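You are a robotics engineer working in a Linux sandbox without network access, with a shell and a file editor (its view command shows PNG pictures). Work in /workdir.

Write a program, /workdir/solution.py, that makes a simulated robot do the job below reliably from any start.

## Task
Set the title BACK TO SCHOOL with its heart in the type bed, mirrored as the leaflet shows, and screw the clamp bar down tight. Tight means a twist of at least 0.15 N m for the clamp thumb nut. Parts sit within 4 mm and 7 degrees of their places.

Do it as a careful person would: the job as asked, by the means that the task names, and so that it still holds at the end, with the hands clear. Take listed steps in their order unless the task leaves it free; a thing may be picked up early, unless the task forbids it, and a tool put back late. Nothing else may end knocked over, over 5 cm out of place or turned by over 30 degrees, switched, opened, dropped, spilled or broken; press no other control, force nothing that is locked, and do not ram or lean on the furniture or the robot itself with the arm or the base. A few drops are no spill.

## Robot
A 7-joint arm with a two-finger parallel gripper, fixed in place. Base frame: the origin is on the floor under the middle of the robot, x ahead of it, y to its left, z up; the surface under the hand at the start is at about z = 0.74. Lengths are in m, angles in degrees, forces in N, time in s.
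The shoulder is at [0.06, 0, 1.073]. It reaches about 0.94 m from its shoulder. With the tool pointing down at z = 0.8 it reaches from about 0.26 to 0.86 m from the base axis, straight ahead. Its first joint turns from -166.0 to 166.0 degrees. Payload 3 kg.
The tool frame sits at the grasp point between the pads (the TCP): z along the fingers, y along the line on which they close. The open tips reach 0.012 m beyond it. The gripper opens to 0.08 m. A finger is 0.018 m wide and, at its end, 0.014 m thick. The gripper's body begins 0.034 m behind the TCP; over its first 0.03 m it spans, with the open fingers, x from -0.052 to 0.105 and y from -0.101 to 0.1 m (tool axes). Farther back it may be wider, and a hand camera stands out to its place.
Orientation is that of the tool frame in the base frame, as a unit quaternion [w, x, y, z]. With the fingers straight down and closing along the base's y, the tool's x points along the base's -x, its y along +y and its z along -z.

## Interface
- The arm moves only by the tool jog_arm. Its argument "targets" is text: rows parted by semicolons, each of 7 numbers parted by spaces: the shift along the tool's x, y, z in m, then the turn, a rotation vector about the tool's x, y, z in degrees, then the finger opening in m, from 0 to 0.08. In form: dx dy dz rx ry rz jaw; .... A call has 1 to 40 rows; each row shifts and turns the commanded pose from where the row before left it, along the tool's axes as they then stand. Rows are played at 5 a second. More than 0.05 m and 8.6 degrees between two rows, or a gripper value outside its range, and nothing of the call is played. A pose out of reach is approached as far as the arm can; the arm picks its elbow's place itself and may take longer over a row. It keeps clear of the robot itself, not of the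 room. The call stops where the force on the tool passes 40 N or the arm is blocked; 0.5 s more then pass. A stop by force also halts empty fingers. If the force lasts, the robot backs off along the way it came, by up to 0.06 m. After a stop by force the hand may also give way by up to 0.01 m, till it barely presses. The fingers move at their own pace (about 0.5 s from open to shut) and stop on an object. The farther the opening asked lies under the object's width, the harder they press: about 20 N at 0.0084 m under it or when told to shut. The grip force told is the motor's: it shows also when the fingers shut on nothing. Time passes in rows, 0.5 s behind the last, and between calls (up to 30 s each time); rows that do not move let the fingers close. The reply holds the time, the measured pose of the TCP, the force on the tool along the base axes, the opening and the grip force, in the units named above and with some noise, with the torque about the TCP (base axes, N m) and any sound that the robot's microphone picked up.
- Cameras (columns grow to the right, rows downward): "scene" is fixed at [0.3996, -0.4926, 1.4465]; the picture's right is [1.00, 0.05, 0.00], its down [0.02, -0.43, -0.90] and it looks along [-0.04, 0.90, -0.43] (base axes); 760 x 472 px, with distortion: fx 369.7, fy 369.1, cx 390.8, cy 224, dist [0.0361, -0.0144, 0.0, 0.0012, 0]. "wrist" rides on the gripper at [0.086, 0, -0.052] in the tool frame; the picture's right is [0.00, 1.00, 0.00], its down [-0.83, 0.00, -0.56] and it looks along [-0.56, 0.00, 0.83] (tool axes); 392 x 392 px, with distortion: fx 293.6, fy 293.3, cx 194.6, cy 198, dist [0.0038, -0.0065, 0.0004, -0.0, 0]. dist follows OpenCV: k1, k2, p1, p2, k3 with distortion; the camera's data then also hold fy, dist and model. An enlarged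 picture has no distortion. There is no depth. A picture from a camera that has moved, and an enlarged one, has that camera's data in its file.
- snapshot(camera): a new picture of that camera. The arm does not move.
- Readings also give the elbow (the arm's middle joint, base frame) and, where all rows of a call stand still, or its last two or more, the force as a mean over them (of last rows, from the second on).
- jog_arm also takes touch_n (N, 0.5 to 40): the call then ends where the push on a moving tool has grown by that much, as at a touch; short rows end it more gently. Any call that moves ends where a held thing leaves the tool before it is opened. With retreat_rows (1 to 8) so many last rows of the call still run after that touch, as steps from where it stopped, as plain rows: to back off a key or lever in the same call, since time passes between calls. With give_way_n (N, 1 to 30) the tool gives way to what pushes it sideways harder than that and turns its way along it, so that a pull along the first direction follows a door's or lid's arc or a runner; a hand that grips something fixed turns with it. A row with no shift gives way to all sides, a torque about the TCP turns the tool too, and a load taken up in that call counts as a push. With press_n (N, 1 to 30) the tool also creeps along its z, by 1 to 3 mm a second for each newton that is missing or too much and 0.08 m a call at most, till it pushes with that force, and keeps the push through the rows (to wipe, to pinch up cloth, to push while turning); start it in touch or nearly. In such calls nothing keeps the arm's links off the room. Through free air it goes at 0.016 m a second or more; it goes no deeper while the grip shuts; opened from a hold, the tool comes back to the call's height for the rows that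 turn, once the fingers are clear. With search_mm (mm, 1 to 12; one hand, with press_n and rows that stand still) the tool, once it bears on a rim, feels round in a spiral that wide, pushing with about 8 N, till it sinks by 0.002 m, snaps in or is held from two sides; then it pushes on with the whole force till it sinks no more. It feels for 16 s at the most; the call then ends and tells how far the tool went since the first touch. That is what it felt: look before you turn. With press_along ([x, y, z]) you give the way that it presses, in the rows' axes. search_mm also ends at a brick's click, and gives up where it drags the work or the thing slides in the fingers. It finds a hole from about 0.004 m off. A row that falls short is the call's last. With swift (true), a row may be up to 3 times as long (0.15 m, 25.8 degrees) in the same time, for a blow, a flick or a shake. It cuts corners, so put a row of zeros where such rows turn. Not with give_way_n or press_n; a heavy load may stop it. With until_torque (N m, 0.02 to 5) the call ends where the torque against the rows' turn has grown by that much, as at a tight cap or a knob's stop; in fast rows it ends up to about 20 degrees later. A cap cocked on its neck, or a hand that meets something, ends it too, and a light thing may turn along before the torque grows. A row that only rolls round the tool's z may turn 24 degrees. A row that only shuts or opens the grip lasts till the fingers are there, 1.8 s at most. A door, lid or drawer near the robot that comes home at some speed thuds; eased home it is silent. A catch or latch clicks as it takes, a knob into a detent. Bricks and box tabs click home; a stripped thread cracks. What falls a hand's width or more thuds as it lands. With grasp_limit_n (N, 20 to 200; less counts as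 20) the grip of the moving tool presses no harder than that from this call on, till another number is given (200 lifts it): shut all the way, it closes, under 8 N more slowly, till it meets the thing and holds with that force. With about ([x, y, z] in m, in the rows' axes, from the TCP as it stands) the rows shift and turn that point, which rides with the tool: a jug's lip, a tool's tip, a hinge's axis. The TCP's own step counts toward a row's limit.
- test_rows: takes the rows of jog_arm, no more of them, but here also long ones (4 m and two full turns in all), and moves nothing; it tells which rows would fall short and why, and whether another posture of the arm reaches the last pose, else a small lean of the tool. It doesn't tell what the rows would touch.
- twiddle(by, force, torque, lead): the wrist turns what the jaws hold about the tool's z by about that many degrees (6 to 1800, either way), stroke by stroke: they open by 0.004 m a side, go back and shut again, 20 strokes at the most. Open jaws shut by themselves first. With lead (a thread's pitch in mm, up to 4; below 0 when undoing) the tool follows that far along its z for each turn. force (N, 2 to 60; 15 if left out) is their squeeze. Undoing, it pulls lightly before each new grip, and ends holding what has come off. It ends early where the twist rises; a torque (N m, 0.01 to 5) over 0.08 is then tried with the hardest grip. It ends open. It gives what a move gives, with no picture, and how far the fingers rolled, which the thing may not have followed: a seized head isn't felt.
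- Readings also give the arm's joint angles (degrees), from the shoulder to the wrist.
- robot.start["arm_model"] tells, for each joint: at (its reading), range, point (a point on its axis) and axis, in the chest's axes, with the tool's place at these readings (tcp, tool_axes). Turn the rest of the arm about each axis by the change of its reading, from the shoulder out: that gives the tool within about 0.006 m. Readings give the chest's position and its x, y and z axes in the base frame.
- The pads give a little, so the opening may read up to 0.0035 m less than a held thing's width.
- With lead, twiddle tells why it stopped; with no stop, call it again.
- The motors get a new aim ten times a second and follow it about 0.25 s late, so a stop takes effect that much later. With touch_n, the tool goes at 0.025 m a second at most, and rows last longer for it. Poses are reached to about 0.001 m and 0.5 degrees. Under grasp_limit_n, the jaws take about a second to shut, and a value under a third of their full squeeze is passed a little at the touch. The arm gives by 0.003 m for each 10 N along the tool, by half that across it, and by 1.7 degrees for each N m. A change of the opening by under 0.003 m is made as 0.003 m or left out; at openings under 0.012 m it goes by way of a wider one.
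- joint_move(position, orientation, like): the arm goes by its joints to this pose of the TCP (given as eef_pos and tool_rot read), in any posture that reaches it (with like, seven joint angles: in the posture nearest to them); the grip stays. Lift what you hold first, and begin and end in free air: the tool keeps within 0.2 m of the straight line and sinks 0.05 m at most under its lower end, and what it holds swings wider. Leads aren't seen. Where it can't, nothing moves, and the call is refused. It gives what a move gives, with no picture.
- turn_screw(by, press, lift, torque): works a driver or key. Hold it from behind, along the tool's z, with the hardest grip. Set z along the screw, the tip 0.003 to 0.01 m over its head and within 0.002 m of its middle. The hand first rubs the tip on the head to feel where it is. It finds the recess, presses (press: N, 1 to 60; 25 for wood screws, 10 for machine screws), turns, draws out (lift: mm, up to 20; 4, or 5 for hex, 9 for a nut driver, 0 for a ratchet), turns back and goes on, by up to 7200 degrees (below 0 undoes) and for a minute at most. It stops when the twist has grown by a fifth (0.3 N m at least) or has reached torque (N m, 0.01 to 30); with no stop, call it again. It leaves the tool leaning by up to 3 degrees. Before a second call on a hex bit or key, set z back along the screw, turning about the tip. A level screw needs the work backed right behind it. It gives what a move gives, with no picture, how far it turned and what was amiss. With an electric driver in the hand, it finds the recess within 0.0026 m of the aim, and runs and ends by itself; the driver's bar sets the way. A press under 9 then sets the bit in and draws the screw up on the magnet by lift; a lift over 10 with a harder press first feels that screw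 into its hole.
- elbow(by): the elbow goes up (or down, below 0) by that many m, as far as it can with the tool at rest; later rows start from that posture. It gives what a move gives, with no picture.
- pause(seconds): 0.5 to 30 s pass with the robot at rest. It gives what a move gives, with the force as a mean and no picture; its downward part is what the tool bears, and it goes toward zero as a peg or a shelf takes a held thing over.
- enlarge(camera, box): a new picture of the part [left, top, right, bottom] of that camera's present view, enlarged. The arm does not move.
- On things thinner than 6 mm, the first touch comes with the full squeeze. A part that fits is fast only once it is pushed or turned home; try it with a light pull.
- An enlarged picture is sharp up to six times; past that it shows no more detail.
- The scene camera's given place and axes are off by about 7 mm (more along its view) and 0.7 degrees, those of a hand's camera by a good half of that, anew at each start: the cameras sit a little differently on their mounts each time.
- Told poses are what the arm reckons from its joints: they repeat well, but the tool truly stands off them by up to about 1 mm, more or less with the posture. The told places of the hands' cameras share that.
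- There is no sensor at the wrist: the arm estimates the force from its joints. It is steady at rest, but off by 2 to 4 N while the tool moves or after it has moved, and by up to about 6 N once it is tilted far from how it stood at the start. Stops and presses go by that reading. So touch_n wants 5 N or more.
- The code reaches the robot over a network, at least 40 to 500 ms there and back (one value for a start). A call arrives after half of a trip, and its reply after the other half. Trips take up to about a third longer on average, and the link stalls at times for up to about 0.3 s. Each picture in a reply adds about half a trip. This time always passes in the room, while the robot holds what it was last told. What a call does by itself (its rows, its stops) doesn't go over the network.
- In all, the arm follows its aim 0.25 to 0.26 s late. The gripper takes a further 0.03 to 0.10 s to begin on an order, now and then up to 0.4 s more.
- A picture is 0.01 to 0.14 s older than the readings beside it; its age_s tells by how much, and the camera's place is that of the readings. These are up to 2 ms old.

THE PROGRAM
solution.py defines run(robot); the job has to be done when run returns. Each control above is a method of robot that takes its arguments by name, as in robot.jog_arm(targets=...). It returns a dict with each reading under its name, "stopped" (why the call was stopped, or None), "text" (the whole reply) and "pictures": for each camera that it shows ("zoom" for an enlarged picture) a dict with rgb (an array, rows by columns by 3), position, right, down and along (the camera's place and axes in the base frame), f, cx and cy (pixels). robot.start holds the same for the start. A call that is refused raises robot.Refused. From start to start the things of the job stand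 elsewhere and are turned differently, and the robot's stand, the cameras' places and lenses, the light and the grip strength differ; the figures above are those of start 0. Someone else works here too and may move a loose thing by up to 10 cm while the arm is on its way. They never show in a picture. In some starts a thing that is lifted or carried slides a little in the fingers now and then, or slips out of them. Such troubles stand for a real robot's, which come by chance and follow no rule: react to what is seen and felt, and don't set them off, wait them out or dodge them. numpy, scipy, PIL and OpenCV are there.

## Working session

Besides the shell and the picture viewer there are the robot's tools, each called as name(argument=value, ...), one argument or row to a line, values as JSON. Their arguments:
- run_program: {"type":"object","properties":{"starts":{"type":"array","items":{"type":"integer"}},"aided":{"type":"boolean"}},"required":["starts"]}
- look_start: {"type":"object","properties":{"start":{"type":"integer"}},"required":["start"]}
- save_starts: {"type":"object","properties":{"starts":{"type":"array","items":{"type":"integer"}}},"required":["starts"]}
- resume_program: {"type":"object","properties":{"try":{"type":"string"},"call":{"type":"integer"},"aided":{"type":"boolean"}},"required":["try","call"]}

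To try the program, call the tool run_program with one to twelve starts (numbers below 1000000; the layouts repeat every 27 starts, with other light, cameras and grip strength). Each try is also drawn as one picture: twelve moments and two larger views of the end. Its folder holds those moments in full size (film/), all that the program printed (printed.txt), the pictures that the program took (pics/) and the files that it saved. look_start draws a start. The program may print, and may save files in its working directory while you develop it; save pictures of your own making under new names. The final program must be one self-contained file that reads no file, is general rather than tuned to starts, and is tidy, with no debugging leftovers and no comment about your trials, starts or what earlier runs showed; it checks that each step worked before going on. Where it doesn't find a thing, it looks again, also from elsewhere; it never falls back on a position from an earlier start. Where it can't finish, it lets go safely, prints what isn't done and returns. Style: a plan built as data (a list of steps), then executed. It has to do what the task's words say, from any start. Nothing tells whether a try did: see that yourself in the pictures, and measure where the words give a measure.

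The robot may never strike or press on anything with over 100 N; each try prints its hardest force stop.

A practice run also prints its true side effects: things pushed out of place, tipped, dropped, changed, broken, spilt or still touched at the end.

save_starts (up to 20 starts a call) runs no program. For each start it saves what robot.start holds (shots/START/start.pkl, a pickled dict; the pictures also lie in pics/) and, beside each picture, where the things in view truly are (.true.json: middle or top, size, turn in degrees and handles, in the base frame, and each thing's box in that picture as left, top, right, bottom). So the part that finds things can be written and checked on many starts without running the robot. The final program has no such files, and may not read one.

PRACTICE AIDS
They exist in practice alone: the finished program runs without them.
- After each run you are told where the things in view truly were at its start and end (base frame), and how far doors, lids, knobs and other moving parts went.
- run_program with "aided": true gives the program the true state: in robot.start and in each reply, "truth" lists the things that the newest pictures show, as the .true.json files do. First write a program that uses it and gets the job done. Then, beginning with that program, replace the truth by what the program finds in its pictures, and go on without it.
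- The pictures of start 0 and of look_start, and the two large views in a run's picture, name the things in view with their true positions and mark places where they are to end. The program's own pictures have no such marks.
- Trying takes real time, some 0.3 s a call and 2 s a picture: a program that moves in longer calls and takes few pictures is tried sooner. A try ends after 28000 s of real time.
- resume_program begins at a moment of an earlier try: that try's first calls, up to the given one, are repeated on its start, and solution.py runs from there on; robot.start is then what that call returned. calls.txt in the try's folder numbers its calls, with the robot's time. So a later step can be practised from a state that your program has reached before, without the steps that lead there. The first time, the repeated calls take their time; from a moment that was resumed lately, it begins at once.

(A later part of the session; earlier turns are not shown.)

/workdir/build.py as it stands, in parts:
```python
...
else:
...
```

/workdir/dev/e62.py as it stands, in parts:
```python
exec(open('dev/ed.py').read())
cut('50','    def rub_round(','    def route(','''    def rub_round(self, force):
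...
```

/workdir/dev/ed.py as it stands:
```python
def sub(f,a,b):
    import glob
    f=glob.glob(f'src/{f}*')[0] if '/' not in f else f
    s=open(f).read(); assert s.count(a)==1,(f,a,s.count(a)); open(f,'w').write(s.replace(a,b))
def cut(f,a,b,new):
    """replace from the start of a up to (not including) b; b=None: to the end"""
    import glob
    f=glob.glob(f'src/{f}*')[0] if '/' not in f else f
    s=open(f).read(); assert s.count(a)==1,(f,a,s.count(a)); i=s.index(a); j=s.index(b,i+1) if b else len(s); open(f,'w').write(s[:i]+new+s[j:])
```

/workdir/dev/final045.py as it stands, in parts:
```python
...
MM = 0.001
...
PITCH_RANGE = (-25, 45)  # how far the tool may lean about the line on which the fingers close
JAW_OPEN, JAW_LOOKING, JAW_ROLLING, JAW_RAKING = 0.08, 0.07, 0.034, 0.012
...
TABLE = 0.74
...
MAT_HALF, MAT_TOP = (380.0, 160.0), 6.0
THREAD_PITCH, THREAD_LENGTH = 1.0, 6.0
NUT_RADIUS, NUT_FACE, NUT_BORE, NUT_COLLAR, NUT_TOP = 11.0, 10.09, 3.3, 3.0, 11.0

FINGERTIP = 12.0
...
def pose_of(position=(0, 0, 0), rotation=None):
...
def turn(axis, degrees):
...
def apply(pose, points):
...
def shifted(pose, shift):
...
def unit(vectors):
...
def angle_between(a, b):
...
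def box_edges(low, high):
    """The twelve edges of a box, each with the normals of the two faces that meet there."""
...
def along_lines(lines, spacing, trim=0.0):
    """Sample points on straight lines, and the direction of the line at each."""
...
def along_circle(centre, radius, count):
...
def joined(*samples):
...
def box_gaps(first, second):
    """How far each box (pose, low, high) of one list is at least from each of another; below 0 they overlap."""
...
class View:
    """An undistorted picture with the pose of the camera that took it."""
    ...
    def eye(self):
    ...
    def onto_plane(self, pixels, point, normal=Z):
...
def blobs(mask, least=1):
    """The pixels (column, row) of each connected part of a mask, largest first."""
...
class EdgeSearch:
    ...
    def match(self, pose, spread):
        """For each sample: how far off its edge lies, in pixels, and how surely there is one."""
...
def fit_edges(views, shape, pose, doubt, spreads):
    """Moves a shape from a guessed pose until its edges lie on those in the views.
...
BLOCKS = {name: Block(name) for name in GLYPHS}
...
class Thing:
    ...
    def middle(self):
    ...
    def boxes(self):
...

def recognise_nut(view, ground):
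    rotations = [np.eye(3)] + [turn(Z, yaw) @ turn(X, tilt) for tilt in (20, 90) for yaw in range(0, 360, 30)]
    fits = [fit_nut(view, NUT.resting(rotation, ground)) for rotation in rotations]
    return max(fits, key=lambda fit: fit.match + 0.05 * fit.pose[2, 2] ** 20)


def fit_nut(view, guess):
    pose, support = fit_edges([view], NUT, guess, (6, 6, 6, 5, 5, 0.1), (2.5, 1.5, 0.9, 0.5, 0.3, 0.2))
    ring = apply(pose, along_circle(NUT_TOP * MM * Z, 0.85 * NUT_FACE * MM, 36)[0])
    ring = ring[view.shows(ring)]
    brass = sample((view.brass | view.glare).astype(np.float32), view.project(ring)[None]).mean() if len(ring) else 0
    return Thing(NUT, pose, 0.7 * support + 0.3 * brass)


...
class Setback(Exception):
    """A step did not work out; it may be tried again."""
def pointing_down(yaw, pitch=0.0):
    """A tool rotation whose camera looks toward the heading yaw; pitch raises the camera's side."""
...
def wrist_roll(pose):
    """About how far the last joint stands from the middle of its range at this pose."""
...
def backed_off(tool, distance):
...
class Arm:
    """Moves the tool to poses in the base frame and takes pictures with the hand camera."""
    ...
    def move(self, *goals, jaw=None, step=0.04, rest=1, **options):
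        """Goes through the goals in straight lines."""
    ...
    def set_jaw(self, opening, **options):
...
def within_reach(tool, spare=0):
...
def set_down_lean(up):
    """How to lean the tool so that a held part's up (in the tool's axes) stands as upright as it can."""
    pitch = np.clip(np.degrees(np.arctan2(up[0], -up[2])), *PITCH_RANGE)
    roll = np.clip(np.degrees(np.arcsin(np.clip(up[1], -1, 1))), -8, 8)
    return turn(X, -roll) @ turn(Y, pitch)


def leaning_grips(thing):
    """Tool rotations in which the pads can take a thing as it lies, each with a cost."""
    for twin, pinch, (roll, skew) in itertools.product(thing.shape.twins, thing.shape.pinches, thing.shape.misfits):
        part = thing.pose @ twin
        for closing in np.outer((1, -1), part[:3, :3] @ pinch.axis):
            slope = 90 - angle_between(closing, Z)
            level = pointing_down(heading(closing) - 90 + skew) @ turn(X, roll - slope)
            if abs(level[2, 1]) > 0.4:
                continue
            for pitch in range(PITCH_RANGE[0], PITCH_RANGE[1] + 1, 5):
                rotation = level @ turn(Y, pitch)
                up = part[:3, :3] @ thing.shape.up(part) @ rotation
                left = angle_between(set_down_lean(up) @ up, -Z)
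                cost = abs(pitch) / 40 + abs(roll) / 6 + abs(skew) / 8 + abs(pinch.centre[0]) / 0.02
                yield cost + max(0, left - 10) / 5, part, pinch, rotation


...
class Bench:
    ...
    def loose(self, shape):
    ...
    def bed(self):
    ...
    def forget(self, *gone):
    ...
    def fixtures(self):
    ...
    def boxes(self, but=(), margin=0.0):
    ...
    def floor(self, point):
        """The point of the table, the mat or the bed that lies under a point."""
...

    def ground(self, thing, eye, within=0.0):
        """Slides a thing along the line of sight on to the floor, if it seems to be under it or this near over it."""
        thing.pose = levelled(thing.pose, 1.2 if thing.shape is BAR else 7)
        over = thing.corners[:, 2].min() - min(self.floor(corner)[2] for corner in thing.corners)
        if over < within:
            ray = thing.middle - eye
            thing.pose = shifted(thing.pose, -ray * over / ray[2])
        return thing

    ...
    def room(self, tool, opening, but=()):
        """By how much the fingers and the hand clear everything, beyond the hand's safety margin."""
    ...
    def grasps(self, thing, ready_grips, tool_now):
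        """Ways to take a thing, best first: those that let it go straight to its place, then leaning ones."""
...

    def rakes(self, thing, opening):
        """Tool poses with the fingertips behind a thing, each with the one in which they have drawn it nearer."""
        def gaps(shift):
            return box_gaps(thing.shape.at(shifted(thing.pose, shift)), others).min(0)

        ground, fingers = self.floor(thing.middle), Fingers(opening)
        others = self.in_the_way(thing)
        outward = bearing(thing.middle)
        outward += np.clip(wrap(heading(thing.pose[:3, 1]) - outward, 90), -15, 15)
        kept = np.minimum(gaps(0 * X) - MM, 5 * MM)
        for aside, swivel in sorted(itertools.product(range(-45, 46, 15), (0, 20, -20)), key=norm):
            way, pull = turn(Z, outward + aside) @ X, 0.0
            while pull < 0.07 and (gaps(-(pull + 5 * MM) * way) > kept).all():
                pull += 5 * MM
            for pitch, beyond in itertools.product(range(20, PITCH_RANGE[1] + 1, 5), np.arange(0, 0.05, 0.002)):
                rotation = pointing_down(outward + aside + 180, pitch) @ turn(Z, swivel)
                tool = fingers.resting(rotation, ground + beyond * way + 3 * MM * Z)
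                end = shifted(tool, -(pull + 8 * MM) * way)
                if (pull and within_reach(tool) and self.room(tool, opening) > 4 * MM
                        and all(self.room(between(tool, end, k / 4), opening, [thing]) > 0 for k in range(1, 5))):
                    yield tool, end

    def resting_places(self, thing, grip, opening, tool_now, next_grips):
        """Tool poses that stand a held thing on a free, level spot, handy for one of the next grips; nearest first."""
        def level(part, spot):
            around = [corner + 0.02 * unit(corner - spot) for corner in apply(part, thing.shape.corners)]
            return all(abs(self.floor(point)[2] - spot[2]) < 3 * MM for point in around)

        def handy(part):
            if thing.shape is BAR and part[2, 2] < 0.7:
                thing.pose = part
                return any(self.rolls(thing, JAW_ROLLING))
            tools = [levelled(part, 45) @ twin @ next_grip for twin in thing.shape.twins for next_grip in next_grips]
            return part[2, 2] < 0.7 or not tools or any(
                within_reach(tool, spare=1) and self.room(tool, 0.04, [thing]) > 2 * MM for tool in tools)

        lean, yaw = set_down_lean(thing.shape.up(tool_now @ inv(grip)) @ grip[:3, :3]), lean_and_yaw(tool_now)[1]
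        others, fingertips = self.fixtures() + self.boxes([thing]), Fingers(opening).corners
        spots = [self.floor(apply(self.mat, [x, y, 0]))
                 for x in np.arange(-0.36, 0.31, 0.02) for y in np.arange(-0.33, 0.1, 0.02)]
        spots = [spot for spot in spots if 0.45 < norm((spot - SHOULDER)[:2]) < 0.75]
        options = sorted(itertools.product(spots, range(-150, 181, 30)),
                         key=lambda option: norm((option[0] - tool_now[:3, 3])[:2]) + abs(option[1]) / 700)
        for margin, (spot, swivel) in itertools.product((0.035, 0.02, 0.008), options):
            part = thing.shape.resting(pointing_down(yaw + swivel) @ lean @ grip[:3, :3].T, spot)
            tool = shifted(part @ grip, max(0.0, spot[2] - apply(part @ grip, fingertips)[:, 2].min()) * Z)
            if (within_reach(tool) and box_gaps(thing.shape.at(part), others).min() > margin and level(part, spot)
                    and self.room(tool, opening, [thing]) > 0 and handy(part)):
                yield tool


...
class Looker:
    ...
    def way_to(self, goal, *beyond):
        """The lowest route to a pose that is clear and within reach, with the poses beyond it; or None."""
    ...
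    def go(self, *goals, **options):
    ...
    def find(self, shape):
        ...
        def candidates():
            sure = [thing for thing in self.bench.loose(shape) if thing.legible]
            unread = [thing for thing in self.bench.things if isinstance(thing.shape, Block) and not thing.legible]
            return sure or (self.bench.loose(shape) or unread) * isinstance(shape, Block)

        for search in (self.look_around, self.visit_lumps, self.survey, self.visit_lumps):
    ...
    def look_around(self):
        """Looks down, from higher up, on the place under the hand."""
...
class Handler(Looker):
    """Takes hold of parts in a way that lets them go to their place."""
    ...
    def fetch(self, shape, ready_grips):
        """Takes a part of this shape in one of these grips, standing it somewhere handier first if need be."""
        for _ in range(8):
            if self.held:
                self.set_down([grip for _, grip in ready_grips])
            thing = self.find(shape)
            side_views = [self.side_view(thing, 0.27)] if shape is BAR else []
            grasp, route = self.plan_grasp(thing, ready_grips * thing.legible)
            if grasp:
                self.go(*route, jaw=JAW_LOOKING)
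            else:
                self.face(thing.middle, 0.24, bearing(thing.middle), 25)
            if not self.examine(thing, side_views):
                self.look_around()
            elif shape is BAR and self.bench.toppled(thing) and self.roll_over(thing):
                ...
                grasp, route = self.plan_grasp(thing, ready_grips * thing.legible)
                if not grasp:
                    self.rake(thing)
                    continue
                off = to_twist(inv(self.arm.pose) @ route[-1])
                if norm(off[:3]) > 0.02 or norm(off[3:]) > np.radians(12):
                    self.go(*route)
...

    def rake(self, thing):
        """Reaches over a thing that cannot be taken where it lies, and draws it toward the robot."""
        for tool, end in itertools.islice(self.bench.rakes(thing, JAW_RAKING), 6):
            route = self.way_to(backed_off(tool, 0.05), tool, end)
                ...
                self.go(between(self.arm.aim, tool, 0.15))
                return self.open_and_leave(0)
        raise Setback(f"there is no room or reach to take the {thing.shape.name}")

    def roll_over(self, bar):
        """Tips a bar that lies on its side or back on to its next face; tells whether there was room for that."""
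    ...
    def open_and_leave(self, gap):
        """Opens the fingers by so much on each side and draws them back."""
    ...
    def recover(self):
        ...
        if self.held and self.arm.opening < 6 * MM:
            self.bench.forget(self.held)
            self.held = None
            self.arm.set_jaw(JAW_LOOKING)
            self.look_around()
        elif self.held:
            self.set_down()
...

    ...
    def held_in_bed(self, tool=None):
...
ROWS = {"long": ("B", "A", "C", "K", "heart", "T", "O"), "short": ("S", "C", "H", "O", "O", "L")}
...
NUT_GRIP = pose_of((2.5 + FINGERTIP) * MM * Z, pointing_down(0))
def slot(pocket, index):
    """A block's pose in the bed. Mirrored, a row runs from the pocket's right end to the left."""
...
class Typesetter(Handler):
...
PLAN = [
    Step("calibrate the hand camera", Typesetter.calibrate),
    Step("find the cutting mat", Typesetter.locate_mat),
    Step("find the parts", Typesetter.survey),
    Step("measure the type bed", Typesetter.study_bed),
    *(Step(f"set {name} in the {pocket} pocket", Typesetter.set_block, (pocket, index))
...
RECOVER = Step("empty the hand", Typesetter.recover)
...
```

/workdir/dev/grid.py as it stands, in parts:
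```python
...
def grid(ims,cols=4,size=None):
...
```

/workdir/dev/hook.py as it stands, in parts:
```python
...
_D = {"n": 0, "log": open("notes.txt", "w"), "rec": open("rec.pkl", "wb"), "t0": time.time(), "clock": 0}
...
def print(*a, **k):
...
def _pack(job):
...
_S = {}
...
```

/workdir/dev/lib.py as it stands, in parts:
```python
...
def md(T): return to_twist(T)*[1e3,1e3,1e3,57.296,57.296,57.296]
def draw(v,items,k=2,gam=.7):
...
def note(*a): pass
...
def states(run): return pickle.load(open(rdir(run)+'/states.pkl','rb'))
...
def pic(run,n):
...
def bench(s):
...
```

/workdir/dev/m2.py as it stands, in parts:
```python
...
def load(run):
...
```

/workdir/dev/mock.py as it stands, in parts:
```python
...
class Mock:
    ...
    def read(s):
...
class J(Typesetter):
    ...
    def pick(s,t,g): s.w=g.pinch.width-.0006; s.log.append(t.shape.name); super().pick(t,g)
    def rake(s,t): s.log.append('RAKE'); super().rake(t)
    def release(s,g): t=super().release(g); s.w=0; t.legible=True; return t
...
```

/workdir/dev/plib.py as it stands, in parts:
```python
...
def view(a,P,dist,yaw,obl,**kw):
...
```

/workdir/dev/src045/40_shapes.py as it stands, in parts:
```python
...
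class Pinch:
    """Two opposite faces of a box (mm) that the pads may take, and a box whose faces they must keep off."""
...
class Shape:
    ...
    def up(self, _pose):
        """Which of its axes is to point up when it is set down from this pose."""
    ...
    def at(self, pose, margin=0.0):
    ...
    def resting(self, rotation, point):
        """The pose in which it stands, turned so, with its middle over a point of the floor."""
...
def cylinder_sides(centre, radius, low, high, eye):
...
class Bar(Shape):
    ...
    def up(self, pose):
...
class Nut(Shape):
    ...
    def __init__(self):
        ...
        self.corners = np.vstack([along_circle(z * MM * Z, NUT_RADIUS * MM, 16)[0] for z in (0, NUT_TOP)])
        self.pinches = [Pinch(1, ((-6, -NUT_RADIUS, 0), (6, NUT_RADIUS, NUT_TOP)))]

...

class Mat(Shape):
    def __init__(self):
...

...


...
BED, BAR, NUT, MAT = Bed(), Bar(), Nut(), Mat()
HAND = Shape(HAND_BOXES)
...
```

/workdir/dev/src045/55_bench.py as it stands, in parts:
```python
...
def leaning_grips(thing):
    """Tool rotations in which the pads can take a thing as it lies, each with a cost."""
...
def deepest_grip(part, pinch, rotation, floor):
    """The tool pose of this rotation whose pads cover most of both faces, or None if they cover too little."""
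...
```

```bash
cd /workdir && grep -n "def levelled" -A9 src/*.py | cut -d- -f3- ; grep -n "def pic\b\|def pic(\|def picfile\|def draw\|def bench\|def states" -A4 dev/lib.py | cut -c1-260; cat > dev/e63.py <<'E'
exec(open('dev/ed.py').read())
sub('10','NUT_RADIUS, NUT_FACE, NUT_BORE, NUT_COLLAR, NUT_TOP = 11.0, 10.09, 3.3, 3.0, 11.0',
 'NUT_RADIUS, NUT_FACE, NUT_HUB, NUT_BORE, NUT_COLLAR, NUT_TOP = 11.0, 10.09, 7.5, 3.3, 3.0, 11.0')
cut('40','        self.pinches = [Pinch(1, ((-6, -NUT_RADIUS','class Mat(','''        self.pinches = [Pinch(1, ((-5, -NUT_RADIUS, NUT_COLLAR), (5, NUT_RADIUS, NUT_TOP)))]

    def edges(self, eye):
        def rim(height, radius, count, whole):
            points, tangents = along_circle(height * MM * Z, radius * MM, count)
            seen = whole | ((unit(points * [1, 1, 0]) * unit(eye - points)).sum(1) > 0.15)
            return points[seen], tangents[seen]

        rise, knurl = unit(eye - self.middle)[2], NUT_RADIUS - 0.15
        sides = cylinder_sides(np.zeros(3), NUT_RADIUS * MM, NUT_COLLAR * MM, (NUT_TOP - 1) * MM, eye)
        top = rim(NUT_TOP, NUT_FACE, 48, True) if rise > 0 else rim(NUT_TOP - 1, knurl, 48, False)
        hub = [rim(0, NUT_HUB, 48, rise < 0)] if rise < 0.3 else []
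        return joined(top, rim(NUT_TOP * (rise > 0), NUT_BORE, 32, True), rim(NUT_COLLAR, knurl, 48, rise < 0),
                      along_lines(sides, MM, 0.5 * MM), *hub)


''')
cut('45','def recognise_nut(','    ring = ring[view.shows','''def recognise_nut(view, ground):
    rotations = [np.eye(3), turn(X, 180)]
    rotations += [turn(Z, yaw) @ turn(X, tilt) for tilt in (20, 55, 90, 160) for yaw in range(0, 360, 30)]
    fits = [fit_nut(view, NUT.resting(rotation, ground)) for rotation in rotations]
    return max(fits, key=lambda fit: fit.match + 0.05 * fit.pose[2, 2] ** 20)


def fit_nut(view, guess):
    pose, support = fit_edges([view], NUT, guess, (6, 6, 6, 5, 5, 0.1), (2.5, 1.5, 0.9, 0.5, 0.3, 0.2))
    height, radius = (NUT_TOP, NUT_FACE) if apply(inv(pose), view.eye)[2] > 0 else (0, NUT_HUB)
    ring = apply(pose, along_circle(height * MM * Z, 0.85 * radius * MM, 36)[0])
''')
sub('55','''    pitch = np.clip(np.degrees(np.arctan2(up[0], -up[2])), *PITCH_RANGE)
''','''    wanted = np.degrees(np.arctan2(up[0], -up[2]))
    pitch = np.clip(wanted, *PITCH_RANGE)
    if abs(wanted) > 125:  # what was on its head has to get past its tipping point
        pitch += 7 * np.sign(wanted)
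''')
sub('55','''            tool = shifted(part @ grip, max(0.0, spot[2] - apply(part @ grip, fingertips)[:, 2].min()) * Z)
''','''            tool = part @ grip
            lowest = min(apply(tool, fingertips)[:, 2].min(), apply(tool, HAND.corners)[:, 2].min() - 7 * MM)
            tool = shifted(tool, max(0.0, spot[2] - lowest) * Z)
''')
sub('55','''    def rakes(self''','''    def drags(self, thing):
        """Tool poses with the shut fingertips on top of a thing, each with a shift that gets it more room."""
        def gaps(shift):
            return box_gaps(thing.shape.at(shifted(thing.pose, shift)), others).min(0)

        def crowding(shift):
            return np.square(np.maximum(0.025 - gaps(shift), 0)).sum()

        others = self.boxes([thing, self.bed]) + self.bed.boxes[self.on_bed(thing):] + self.fixtures()
        kept, shifts = np.minimum(gaps(0 * X) - MM, MM), []
        for angle in range(0, 360, 15):
            steps = [5 * k * MM * self.bed.pose[:3, :3] @ turn(Z, angle) @ X for k in range(1, 7)]
            shifts += itertools.takewhile(lambda shift: (gaps(shift) > kept).all(), steps)
        shifts.sort(key=lambda shift: crowding(shift) + 0.1 * shift @ shift)
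        lines = [ends for box in thing.shape.boxes for ends, _, _ in box_edges(*box)]
        outline = apply(thing.pose, along_lines(lines, MM)[0])
        offsets = sorted(itertools.product(np.arange(-12, 13, 4) * MM, repeat=2), key=norm)
        for shift, offset, yaw in itertools.product(shifts[:3], offsets, range(0, 360, 90)):
            tool = pose_of(thing.middle, self.bed.pose[:3, :3] @ pointing_down(yaw)) @ pose_of([*offset, 0])
            local = apply(inv(tool), outline)
            under = local[(np.abs(local[:, :2]) < (8 * MM, 13 * MM)).all(1), 2]
            tool = backed_off(tool, (FINGERTIP - 2) * MM - under.min(initial=0))
            path = [shifted(tool, share * shift) for share in np.linspace(0, 1, 4)]
            if under.min(initial=0) < -4 * MM and all(within_reach(pose) and self.room(pose, 0, [thing]) > 0
                                                      for pose in path):
                yield tool, shift

    def rakes(self''')
sub('55','''    def ground(self''','''    def on_bed(self, thing):
        return bool(self.floor(thing.middle)[2] > TABLE + 2 * MAT_TOP * MM)

    def ground(self''')
sub('70','''                if not grasp:
                    self.rake(thing)
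                    continue
''','''                if not grasp:
                    if self.drag(thing) or self.rake(thing):
                        continue
                    raise Setback(f"there is no room or reach to take the {thing.shape.name}")
''')
sub('70','''    def rake(self, thing):
        """Reaches over a thing that cannot be taken where it lies, and draws it toward the robot."""
''','''    def drag(self, thing):
        """Rests the shut fingers on a thing that is hemmed in and slides it clear; tells whether there was a way."""
        for tool, shift in itertools.islice(self.bench.drags(thing), 6):
            route = self.way_to(backed_off(tool, 0.03), tool, shifted(tool, shift))
            if route:
                self.go(*route)
                self.arm.set_jaw(0)
                self.arm.move(backed_off(tool, -3 * MM), step=2 * MM, touch_n=5, free=False)
                note("drag", thing, shift * 1000, md(inv(tool) @ self.arm.pose), self.arm.reading["ft_force"])  # DEV
                pressed = backed_off(self.arm.aim, -MM)
                self.arm.move(pressed, shifted(pressed, shift), step=2 * MM, touch_n=12, free=False)
                note("dragged", md(inv(tool) @ self.arm.pose), self.arm.reading["ft_force"])  # DEV
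                self.open_and_leave(0)
                self.lose(thing)
                return True
        return False

    def lose(self, thing):
        """Looks, with the fingers out of the way, for where a thing has got to."""
        self.bench.forget(thing)
        self.arm.set_jaw(JAW_LOOKING)
        self.look_around()

    def rake(self, thing):
        """Reaches over a thing that lies too far off and draws it nearer; tells whether there was a way."""
''')
sub('70','''                return self.open_and_leave(0)
        raise Setback(f"there is no room or reach to take the {thing.shape.name}")
''','''                self.open_and_leave(0)
                return True
        return False
''')
sub('70','''            self.bench.forget(self.held)
            self.held = None
            self.arm.set_jaw(JAW_LOOKING)
            self.look_around()
''','''            slipped, self.held = self.held, None
            self.lose(slipped)
''')
sub('60','''            return sure or (self.bench.loose(shape) or unread) * isinstance(shape, Block)
''','''            if not isinstance(shape, Block):
                return sure
            return list(filter(self.bench.on_bed, unread)) or sure or self.bench.loose(shape) or unread
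''')
E
python3 dev/e63.py; grep -n "^class Bed" -A12 src/40_shapes.py; grep -n "^def box_gaps" -A4 src/20*
```

```text
src/20_geometry.py:55:def levelled(pose, within):
    """The pose set upright if it leans by less than so many degrees."""
    if angle_between(pose[:3, 2], Z) > within:
        return pose
    return pose_of(pose[:3, 3], swing(pose[:3, 2], Z) @ pose[:3, :3])


def box_edges(low, high):
    """The twelve edges of a box, each with the normals of the two faces that meet there."""
    bounds, axes = np.array([low, high], float), np.eye(3)
7:def draw(v,items,k=2,gam=.7):
8-    im=cv2.resize((255*(v.rgb[:,:,::-1]/255.)**gam).astype('u1'),None,fx=k,fy=k,interpolation=cv2.INTER_CUBIC)
9-    for sh,T in items:
10-        e=apply(inv(T),v.eye); P=apply(T,joined(sh.edges(e),sh.grooves(e),sh.borders(e))[0]); P=P[v.shows(P)]
11-        for u in v.project(P): cv2.circle(im,tuple(int(round(c)) for c in (u+.5)*k-.5),1 if k>1 else 0,(0,255,0),-1)
--
21:def states(run): return pickle.load(open(rdir(run)+'/states.pkl','rb'))
22:def picfile(run,n):
23-    R=recs(run); ks=[k for k,r in R.items() if r[0]=='enlarge']; fs=sorted(glob.glob(rdir(run)+'/pics/*_zoom.json'),key=lambda f:int(f.split('/')[-1].split('_')[0]))
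24-    return fs[len(fs)-len(ks)+ks.index(n)][:-5]
25:def pic(run,n):
26-    f=picfile(run,n); p=json.load(open(f+'.json')); p['rgb']=cv2.imread(f+'.png')[:,:,::-1]
27-    S=states(run); s=S[max(S)]; v=View(p,s['corr'],s['cast']); R=recs(run); v.o=[r[2]['opening'] for k,r in R.items() if k<n and 'opening' in r[2]][-1]
28-    v.screens=[(v.tool,*b) for b in finger_boxes(v.o)]; return v
29-def rect(v,T,half,res=.05e-3):
--
32:def bench(s):
33-    shapes=dict(BLOCKS,bed=BED,bar=BAR,nut=NUT,chip=REST,lump=LUMP); b=Bench(s['mat']); b.things=[Thing(shapes[t[0]],*t[1:]) for t in s['things']]; return b
111:class Bed(Shape):
112-    name = "bed"
113-
114-    def __init__(self):
115-        x, y = BED_HALF
116-        studs = [((at - STUD_RADIUS, -STUD_RADIUS, BED_TOP), (at + STUD_RADIUS, STUD_RADIUS, STUD_TOP))
117-                 for at in (-STUD_X, STUD_X)]
118-        super().__init__([((-x, -y, 0), (x, y, BED_TOP))] + studs)
119-        self.seams, self.rims = [], []
120-        for (middle, half), side in itertools.product(POCKETS.values(), (-1, 1)):
121-            wall, end = middle + side * POCKET_HALF, side * half
122-            self.seams += [MM * np.array([(k * half, wall, BED_TOP), (k * x, wall, BED_TOP)]) for k in (-1, 1)]
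123-            self.rims += [(MM * np.array([(k * half, wall, BED_TOP) for k in (-1, 1)]), -side * Y, 3 * MM),
110:def box_gaps(first, second):
111-    """How far each box (pose, low, high) of one list is at least from each of another; below 0 they overlap."""
112-    def unpack(boxes):
113-        poses, lows, highs = (np.array(column) for column in zip(*boxes))
114-        axes = poses[:, :3, :3].transpose(0, 2, 1)
```

```bash
cd /workdir && cat > dev/t62.py <<'E'
exec(open('dev/lib.py').read())
import re
def fpic(run,n):
    f=f'runs/{run}/pics/{n:03d}_zoom'; p=json.load(open(f+'.json')); p['rgb']=cv2.imread(f+'.png')[:,:,::-1]; return View(p,np.eye(4),0.)
ims=[]
for n in (641,653,657,683,708,734):
    v=fpic('045_start288',n); b=max(blobs(v.brass,4),key=len); g=v.onto_plane(b.mean(0),.755*Z); g[2]=.746
    t0=time.time(); t=recognise_nut(v,g); up=fit_nut(v,NUT.resting(np.eye(3),g))
    print(n,'tilt %.0f m %.2f z %.1f upright %.2f  %.1fs'%(angle_between(t.pose[:3,2],Z),t.match,t.middle[2]*1e3,up.match,time.time()-t0),end=' hub:')
    for NUT_HUB in (7,7.25,7.5,7.75,8): print(' %.3f'%fit_nut(v,t.pose).match,end='')
    NUT_HUB=7.5; print(); ims.append(draw(v,[(NUT,t.pose)],1)[90:302,90:302])
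cv2.imwrite('v/a.png',grid(ims,6))
bad=0;N=0;mg=[]
for d in sorted(glob.glob('runs/02[67]_*/notes.txt')):
    run=d.split('/')[1]
    for l in open(d):
        m=re.match(r'#(\d+) (examine|identify) nut@\[(.*?)\]',l)
        if m:
            v=pic(run,int(m[1])); g=np.array(m[3].split(),float)/1e3-.0055*Z; t=recognise_nut(v,g); N+=1
            d2=fit_nut(v,NUT.resting(turn(X,180),g)); mg.append(t.match-d2.match)
            if t.pose[2,2]<.97: bad+=1; print(run,l[:70],'->',angle_between(t.pose[:3,2],Z),t.match)
print(N,bad,np.sort(mg)[:5])
E
timeout 570 python3 dev/t62.py
```

```text
641 tilt 1 m 0.91 z 754.8 upright 0.91  0.8s hub: 0.910 0.910 0.910 0.910 0.910
653 tilt 178 m 0.79 z 755.0 upright 0.65  0.8s hub: 0.717 0.721 0.789 0.847 0.857
657 tilt 178 m 0.80 z 753.9 upright 0.75  0.8s hub: 0.716 0.730 0.793 0.850 0.870
683 tilt 178 m 0.79 z 754.4 upright 0.73  0.9s hub: 0.705 0.723 0.787 0.841 0.860
708 tilt 178 m 0.80 z 754.7 upright 0.75  0.8s hub: 0.710 0.718 0.790 0.837 0.862
734 tilt 178 m 0.79 z 754.2 upright 0.77  0.8s hub: 0.711 0.727 0.793 0.847 0.873
106 0 [0.16 0.17 0.17 0.18 0.18]
```

View /workdir/v/a.png

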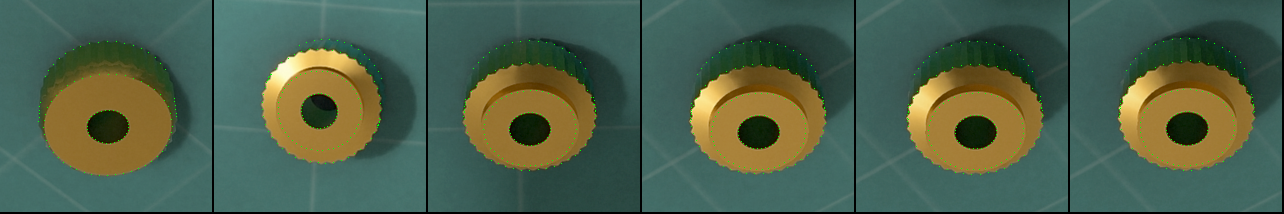

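```bash
cd /workdir && python3 - <<'E'
exec(open('dev/ed.py').read())
sub('10','10.09, 7.5, 3.3','10.09, 7.9, 3.3')
E
cat > dev/t63.py <<'E'
src=open('dev/mock.py').read().split('for L in [int')[0]
import sys; sys.path.insert(0,'dev'); exec(src)
st=states('035_start223')
# nut flips
for tilt in (180,90,100,41):
  for yaw in (0,60,120):
    j=J(st[20]); t=j.bench.loose(NUT)[0]; t.pose=NUT.resting(turn(Z,yaw)@turn(X,tilt),j.bench.floor(t.middle)); t0=time.time()
    g=next(j.bench.grasps(t,[(0,NUT_GRIP)],j.arm.pose),None)
    if not g: print(tilt,yaw,'no grasp'); continue
    grip=inv(g.part)@g.tool; p=next(j.bench.resting_places(t,grip,.034,g.tool,[NUT_GRIP]),None)
    q=None if p is None else p@inv(grip)
    print(tilt,yaw,'lean',round(angle_between(g.tool[:3,2],-Z)),'nut in tool',apply(inv(grip),[0,0,.007])*1e3,None if p is None else ('end tilt',round(angle_between(q[:3,2],Z)),'over',round((apply(q,NUT.corners)[:,2].min()-j.bench.floor(q[:3,3])[2])*1e3,1)),round(time.time()-t0,1))
# blocks dropped by their slot
rng=np.random.default_rng(0)
for trial in range(24):
    k=rng.integers(9,17); j=J(st[k]); b=j.bench; pocket,i=PLAN[k].arguments; t=b.loose(BLOCKS[ROWS[pocket][i]])[0]
    while True:
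        side=rng.choice([-1,1]); yaw=rng.normal()*20; kind=rng.choice(['rim','rim','rim','side'])
        R=turn(X,side*9.6)@turn(Z,yaw)@(turn(Y,rng.choice([90,-90])) if kind=='side' else np.eye(3))
        P=t.shape.resting(R,slot(pocket,i)[:3,3]+np.array([-rng.uniform(0,9),side*rng.uniform(2,8),0])*MM); t.pose=b.bed.pose@P
        if box_gaps(t.boxes,b.boxes([t,b.bed])).min()>0: break
    t0=time.time(); g=next(b.grasps(t,[],j.arm.pose),None); t1=time.time(); d=None if g else next(b.drags(t),None); after=None
    if d: t.pose=shifted(t.pose,d[1]); after=bool(next(b.grasps(t,[],j.arm.pose),None))
    print(pocket,i,kind,side,int(yaw),'grasp' if g else ('drag',(d[1]@b.bed.pose[:3,:3]*1e3).round(),((inv(b.bed.pose@pose_of(P[:3,3]))@d[0])[:3,3]*1e3).round(),after) if d else 'STUCK','%.0fs %.0fs'%(t1-t0,time.time()-t1),flush=True)
E
timeout 570 python3 dev/t63.py
```

```text
180 0 lean 25 nut in tool [ 5.  -0.   9.5] ('end tilt', 103, 'over', np.float64(8.0)) 0.3
180 60 lean 25 nut in tool [5.  0.  9.5] ('end tilt', 103, 'over', np.float64(8.0)) 0.3
180 120 lean 25 nut in tool [ 5.  -0.   9.5] ('end tilt', 103, 'over', np.float64(8.0)) 0.3
90 0 lean 29 nut in tool [ 5.  0. 11.] ('end tilt', 20, 'over', np.float64(0.3)) 0.2
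90 60 lean 21 nut in tool [ 5.  0. 11.] ('end tilt', 30, 'over', np.float64(-0.0)) 0.1
90 120 lean 16 nut in tool [4. 0. 9.] ('end tilt', 40, 'over', np.float64(-0.0)) 0.1
100 0 lean 29 nut in tool [ 5. -0. 11.] ('end tilt', 30, 'over', np.float64(-0.0)) 0.2
100 60 lean 25 nut in tool [ 5. -0. 11.] ('end tilt', 35, 'over', np.float64(-0.0)) 0.1
100 120 lean 16 nut in tool [ 4.  -0.   8.5] ('end tilt', 50, 'over', np.float64(-0.0)) 0.1
41 0 lean 10 nut in tool [-0.   0.   7.5] ('end tilt', 0, 'over', np.float64(2.2)) 0.2
41 60 lean 20 nut in tool [-3.   0.   9.5] ('end tilt', 7, 'over', np.float64(-0.0)) 0.1
41 120 lean 10 nut in tool [0.  0.  7.5] ('end tilt', 0, 'over', np.float64(2.2)) 0.1
short 4 rim -1 7 grasp 4s 0s
short 2 side 1 -12 grasp 1s 0s
long 5 rim 1 -14 grasp 2s 0s
long 5 rim -1 7 grasp 2s 0s
short 2 side 1 -9 ('drag', array([-21., -21.,   0.]), array([-11.,   2.,  22.]), True) 3s 1s
short 3 rim 1 10 grasp 5s 0s
short 1 rim -1 -2 grasp 3s 0s
short 5 rim 1 7 grasp 2s 0s
long 6 rim 1 7 grasp 3s 0s
short 3 side -1 -9 grasp 2s 0s
short 4 rim 1 12 ('drag', array([-21., -21.,   0.]), array([-0., -2., 35.]), True) 33s 4s
long 5 rim -1 -12 grasp 2s 0s
short 5 rim 1 -21 grasp 2s 0s
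short 3 rim -1 -15 grasp 4s 0s
long 5 rim 1 -11 grasp 2s 0s
long 5 rim -1 -2 grasp 2s 0s
short 4 side -1 5 grasp 2s 0s
short 1 rim -1 7 grasp 3s 0s
short 4 rim 1 8 grasp 4s 0s
short 2 rim -1 -5 grasp 2s 0s
short 3 rim 1 -23 grasp 5s 0s
short 1 rim -1 -4 grasp 2s 0s
long 6 rim 1 0 grasp 3s 0s
short 4 rim 1 -8 grasp 5s 0s
```

```bash
cd /workdir && python3 - <<'E'
exec(open('dev/ed.py').read())
sub('55','''                cost = abs(pitch) / 40 + abs(roll) / 6''','''                cost = (abs(pitch) + abs(slope)) / 40 + abs(roll) / 6''')
E
timeout 20 python3 -u dev/t63.py | head -9
cat > dev/x_drops.py <<'E'
# practice only: lets parts fall while they are carried, to exercise the recovery
_J={'job':None,'left':0,'rng':None}
_step=dev_step
def dev_step(job,number,step):
    if _J['rng'] is None: _J['rng']=np.random.default_rng(int(job.arm.lens['f']*1000)+SEED)
    _J['job']=job; rng=_J['rng']; a=step and step.action
    _J['left']=int(rng.random()<P_BLOCK) if a is Typesetter.set_block else int(rng.random()<.7) if a is Typesetter.lay_bar else 2 if a is Typesetter.start_nut else 0
    if a is Typesetter.tighten_nut or a is Typesetter.inspect: return True
    return _step(job,number,step)
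SEED,P_BLOCK=0,.65
_play=Arm.play
def _play2(self,stations,free=True,**o):
    job=_J['job']
    if _J['left'] and _J.get('bringing') and job.held and not o and len(stations)>4:
        rng=_J['rng']; _J['left']-=1
        over=np.array([job.bench.floor(p[:3,3])[2]>TABLE+.012 for p,_ in stations[:-2]])
        w=np.where(over,4.,1.); k=rng.choice(len(w),p=w/w.sum()); wide=self.opening+.008
        _play(self,stations[:max(k-1,1)]+[(p,wide) for p,_ in stations[max(k-1,1):k+2]],free=False); _play(self,[(self.aim,0)]*3,free=False); self.aim=self.pose
        note('DROP',job.held.shape.name,(job.held_in_bed()[:3,3]*1e3).round()); return 'the held thing left the tool'
    return _play(self,stations,free,**o)
Arm.play=_play2
_bring=Handler.bring
def _bring2(self,*a):
    _J['bringing']=True
    try: return _bring(self,*a)
    finally: _J['bringing']=False
Handler.bring=_bring2
_p=print
def print(*a,**k):
    if k or 'left the tool' not in str(a): _p(*a,**k)
_att=attempt
def attempt(job,step):
    ok=_att(job,step)
    if step is RECOVER:
        _S[1000+_D['n']]=_pack(job); pickle.dump(_S,open('states.pkl','wb'))
    return ok
E
timeout 300 python3 dev/mock.py 0 5 20 26; python3 build.py extra=dev/x_drops.py
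```

```text
180 0 lean 25 nut in tool [ 5.  -0.   9.5] ('end tilt', 103, 'over', np.float64(8.0)) 0.3
180 60 lean 25 nut in tool [5.  0.  9.5] ('end tilt', 103, 'over', np.float64(8.0)) 0.3
180 120 lean 25 nut in tool [ 5.  -0.   9.5] ('end tilt', 103, 'over', np.float64(8.0)) 0.3
90 0 lean 29 nut in tool [ 5.  0. 11.] ('end tilt', 20, 'over', np.float64(0.3)) 0.2
90 60 lean 21 nut in tool [ 5.  0. 11.] ('end tilt', 30, 'over', np.float64(-0.0)) 0.1
90 120 lean 16 nut in tool [4. 0. 9.] ('end tilt', 40, 'over', np.float64(-0.0)) 0.1
100 0 lean 29 nut in tool [ 5. -0. 11.] ('end tilt', 30, 'over', np.float64(-0.0)) 0.2
100 60 lean 25 nut in tool [ 5. -0. 11.] ('end tilt', 35, 'over', np.float64(-0.0)) 0.1
100 120 lean 16 nut in tool [ 4.  -0.   8.5] ('end tilt', 50, 'over', np.float64(-0.0)) 0.1
0 208 9s B B A C C K heart T T O S C H H O O L RAKE ['there is no room or reach to take the bar']
5 314 14s B B A C K heart T T T O S C H O O O L bar nut nut []
20 315 10s B A C K heart T T O S C C H O O L L bar nut nut nut []
26 314 8s B B A C K K heart T O S C H O O L L bar bar nut nut []
2300 linesTraceback (most recent call last):
  File "/workdir/dev/t63.py", line 12, in <module>
    print(tilt,yaw,'lean',round(angle_between(g.tool[:3,2],-Z)),'nut in tool',apply(inv(grip),[0,0,.007])*1e3,None if p is None else ('end tilt',round(angle_between(q[:3,2],Z)),'over',round((apply(q,NUT.corners)[:,2].min()-j.bench.floor(q[:3,3])[2])*1e3,1)),round(time.time()-t0,1))
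    ~~~~~^^^^^^^^^^^^^^^^^^^^^^^^^^^^^^^^^^^^^^^^^^^^^^^^^^^^^^^^^^^^^^^^^^^^^^^^^^^^^^^^^^^^^^^^^^^^^^^^^^^^^^^^^^^^^^^^^^^^^^^^^^^^^^^^^^^^^^^^^^^^^^^^^^^^^^^^^^^^^^^^^^^^^^^^^^^^^^^^^^^^^^^^^^^^^^^^^^^^^^^^^^^^^^^^^^^^^^^^^^^^^^^^^^^^^^^^^^^^^^^^^^^^^^^^^^^^^^^^^^^^^^^^^^^^^^^^^
BrokenPipeError: [Errno 32] Broken pipe
```

```bash
cd /workdir && sed -i "s/s.log.append('RAKE'); super().rake(t)/s.log.append('RAKE'); return super().rake(t)/" dev/mock.py && grep -n "cost = " src/55_bench.py && cat > dev/t64.py <<'E'
src=open('dev/mock.py').read().split('for L in [int')[0]
import sys; sys.path.insert(0,'dev'); exec(src)
st=states('035_start223')
j=J(st[20]); b=j.bench; t=b.loose(NUT)[0]; t.pose=NUT.resting(turn(Z,60)@turn(X,90),b.floor(t.middle)); print(t.middle,b.floor(t.middle))
for c,part,pinch,R in sorted(leaning_grips(t),key=lambda o:o[0])[:14]:
    tool=deepest_grip(part,pinch,R,b.floor(t.middle)[2])
    print(round(c,2),round(angle_between(R[:,2],-Z)),None if tool is None else (apply(inv(tool)@part,[0,0,.007])*1e3,within_reach(tool),round(b.room(tool,.034,[t])*1e3,1),round(wrist_roll(tool))))
E
python3 dev/t64.py
```

```text
43:                cost = (abs(pitch) + abs(slope)) / 40 + abs(roll) / 6 + abs(skew) / 8 + abs(pinch.centre[0]) / 0.02
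[0.44 0.71 0.76] [0.44 0.71 0.75]
2.62 25 (array([ 3., -0.,  6.]), np.False_, np.float64(-0.3), -43)
2.62 25 (array([ 3., -0.,  6.]), np.False_, np.float64(-0.3), -43)
3.0 29 (array([ 5., -0., 11.]), np.True_, np.float64(-3.6), -46)
3.0 29 (array([ 5., -0., 11.]), np.True_, np.float64(-3.6), -46)
3.0 29 (array([ 5.,  0., 11.]), np.False_, np.float64(2.8), -40)
3.0 29 (array([ 5.,  0., 11.]), np.False_, np.float64(2.8), -40)
3.12 45 (array([-4. , -0. ,  5.5]), np.False_, np.float64(2.3), 137)
3.12 45 (array([-4. , -0. ,  5.5]), np.False_, np.float64(2.3), 137)
3.5 47 (array([-7. ,  0. , 10.5]), np.False_, np.float64(-125.6), 143)
3.5 47 (array([-7. ,  0. , 10.5]), np.False_, np.float64(-125.6), 143)
3.5 47 (array([-7. , -0. , 10.5]), np.True_, np.float64(-259.4), 131)
3.5 20 (array([2., 0., 6.]), np.False_, np.float64(9.0), -43)
3.5 47 (array([-7. ,  0. , 10.5]), np.True_, np.float64(-259.4), 131)
3.5 20 (array([2., 0., 6.]), np.False_, np.float64(9.0), -43)
```

```bash
cd /workdir && timeout 300 python3 dev/mock.py 0 && python3 build.py extra=dev/x_drops.py
```

```text
0 334 11s B B A C C K heart T T O S C H H O O L RAKE bar bar nut nut []
2300 lines
```

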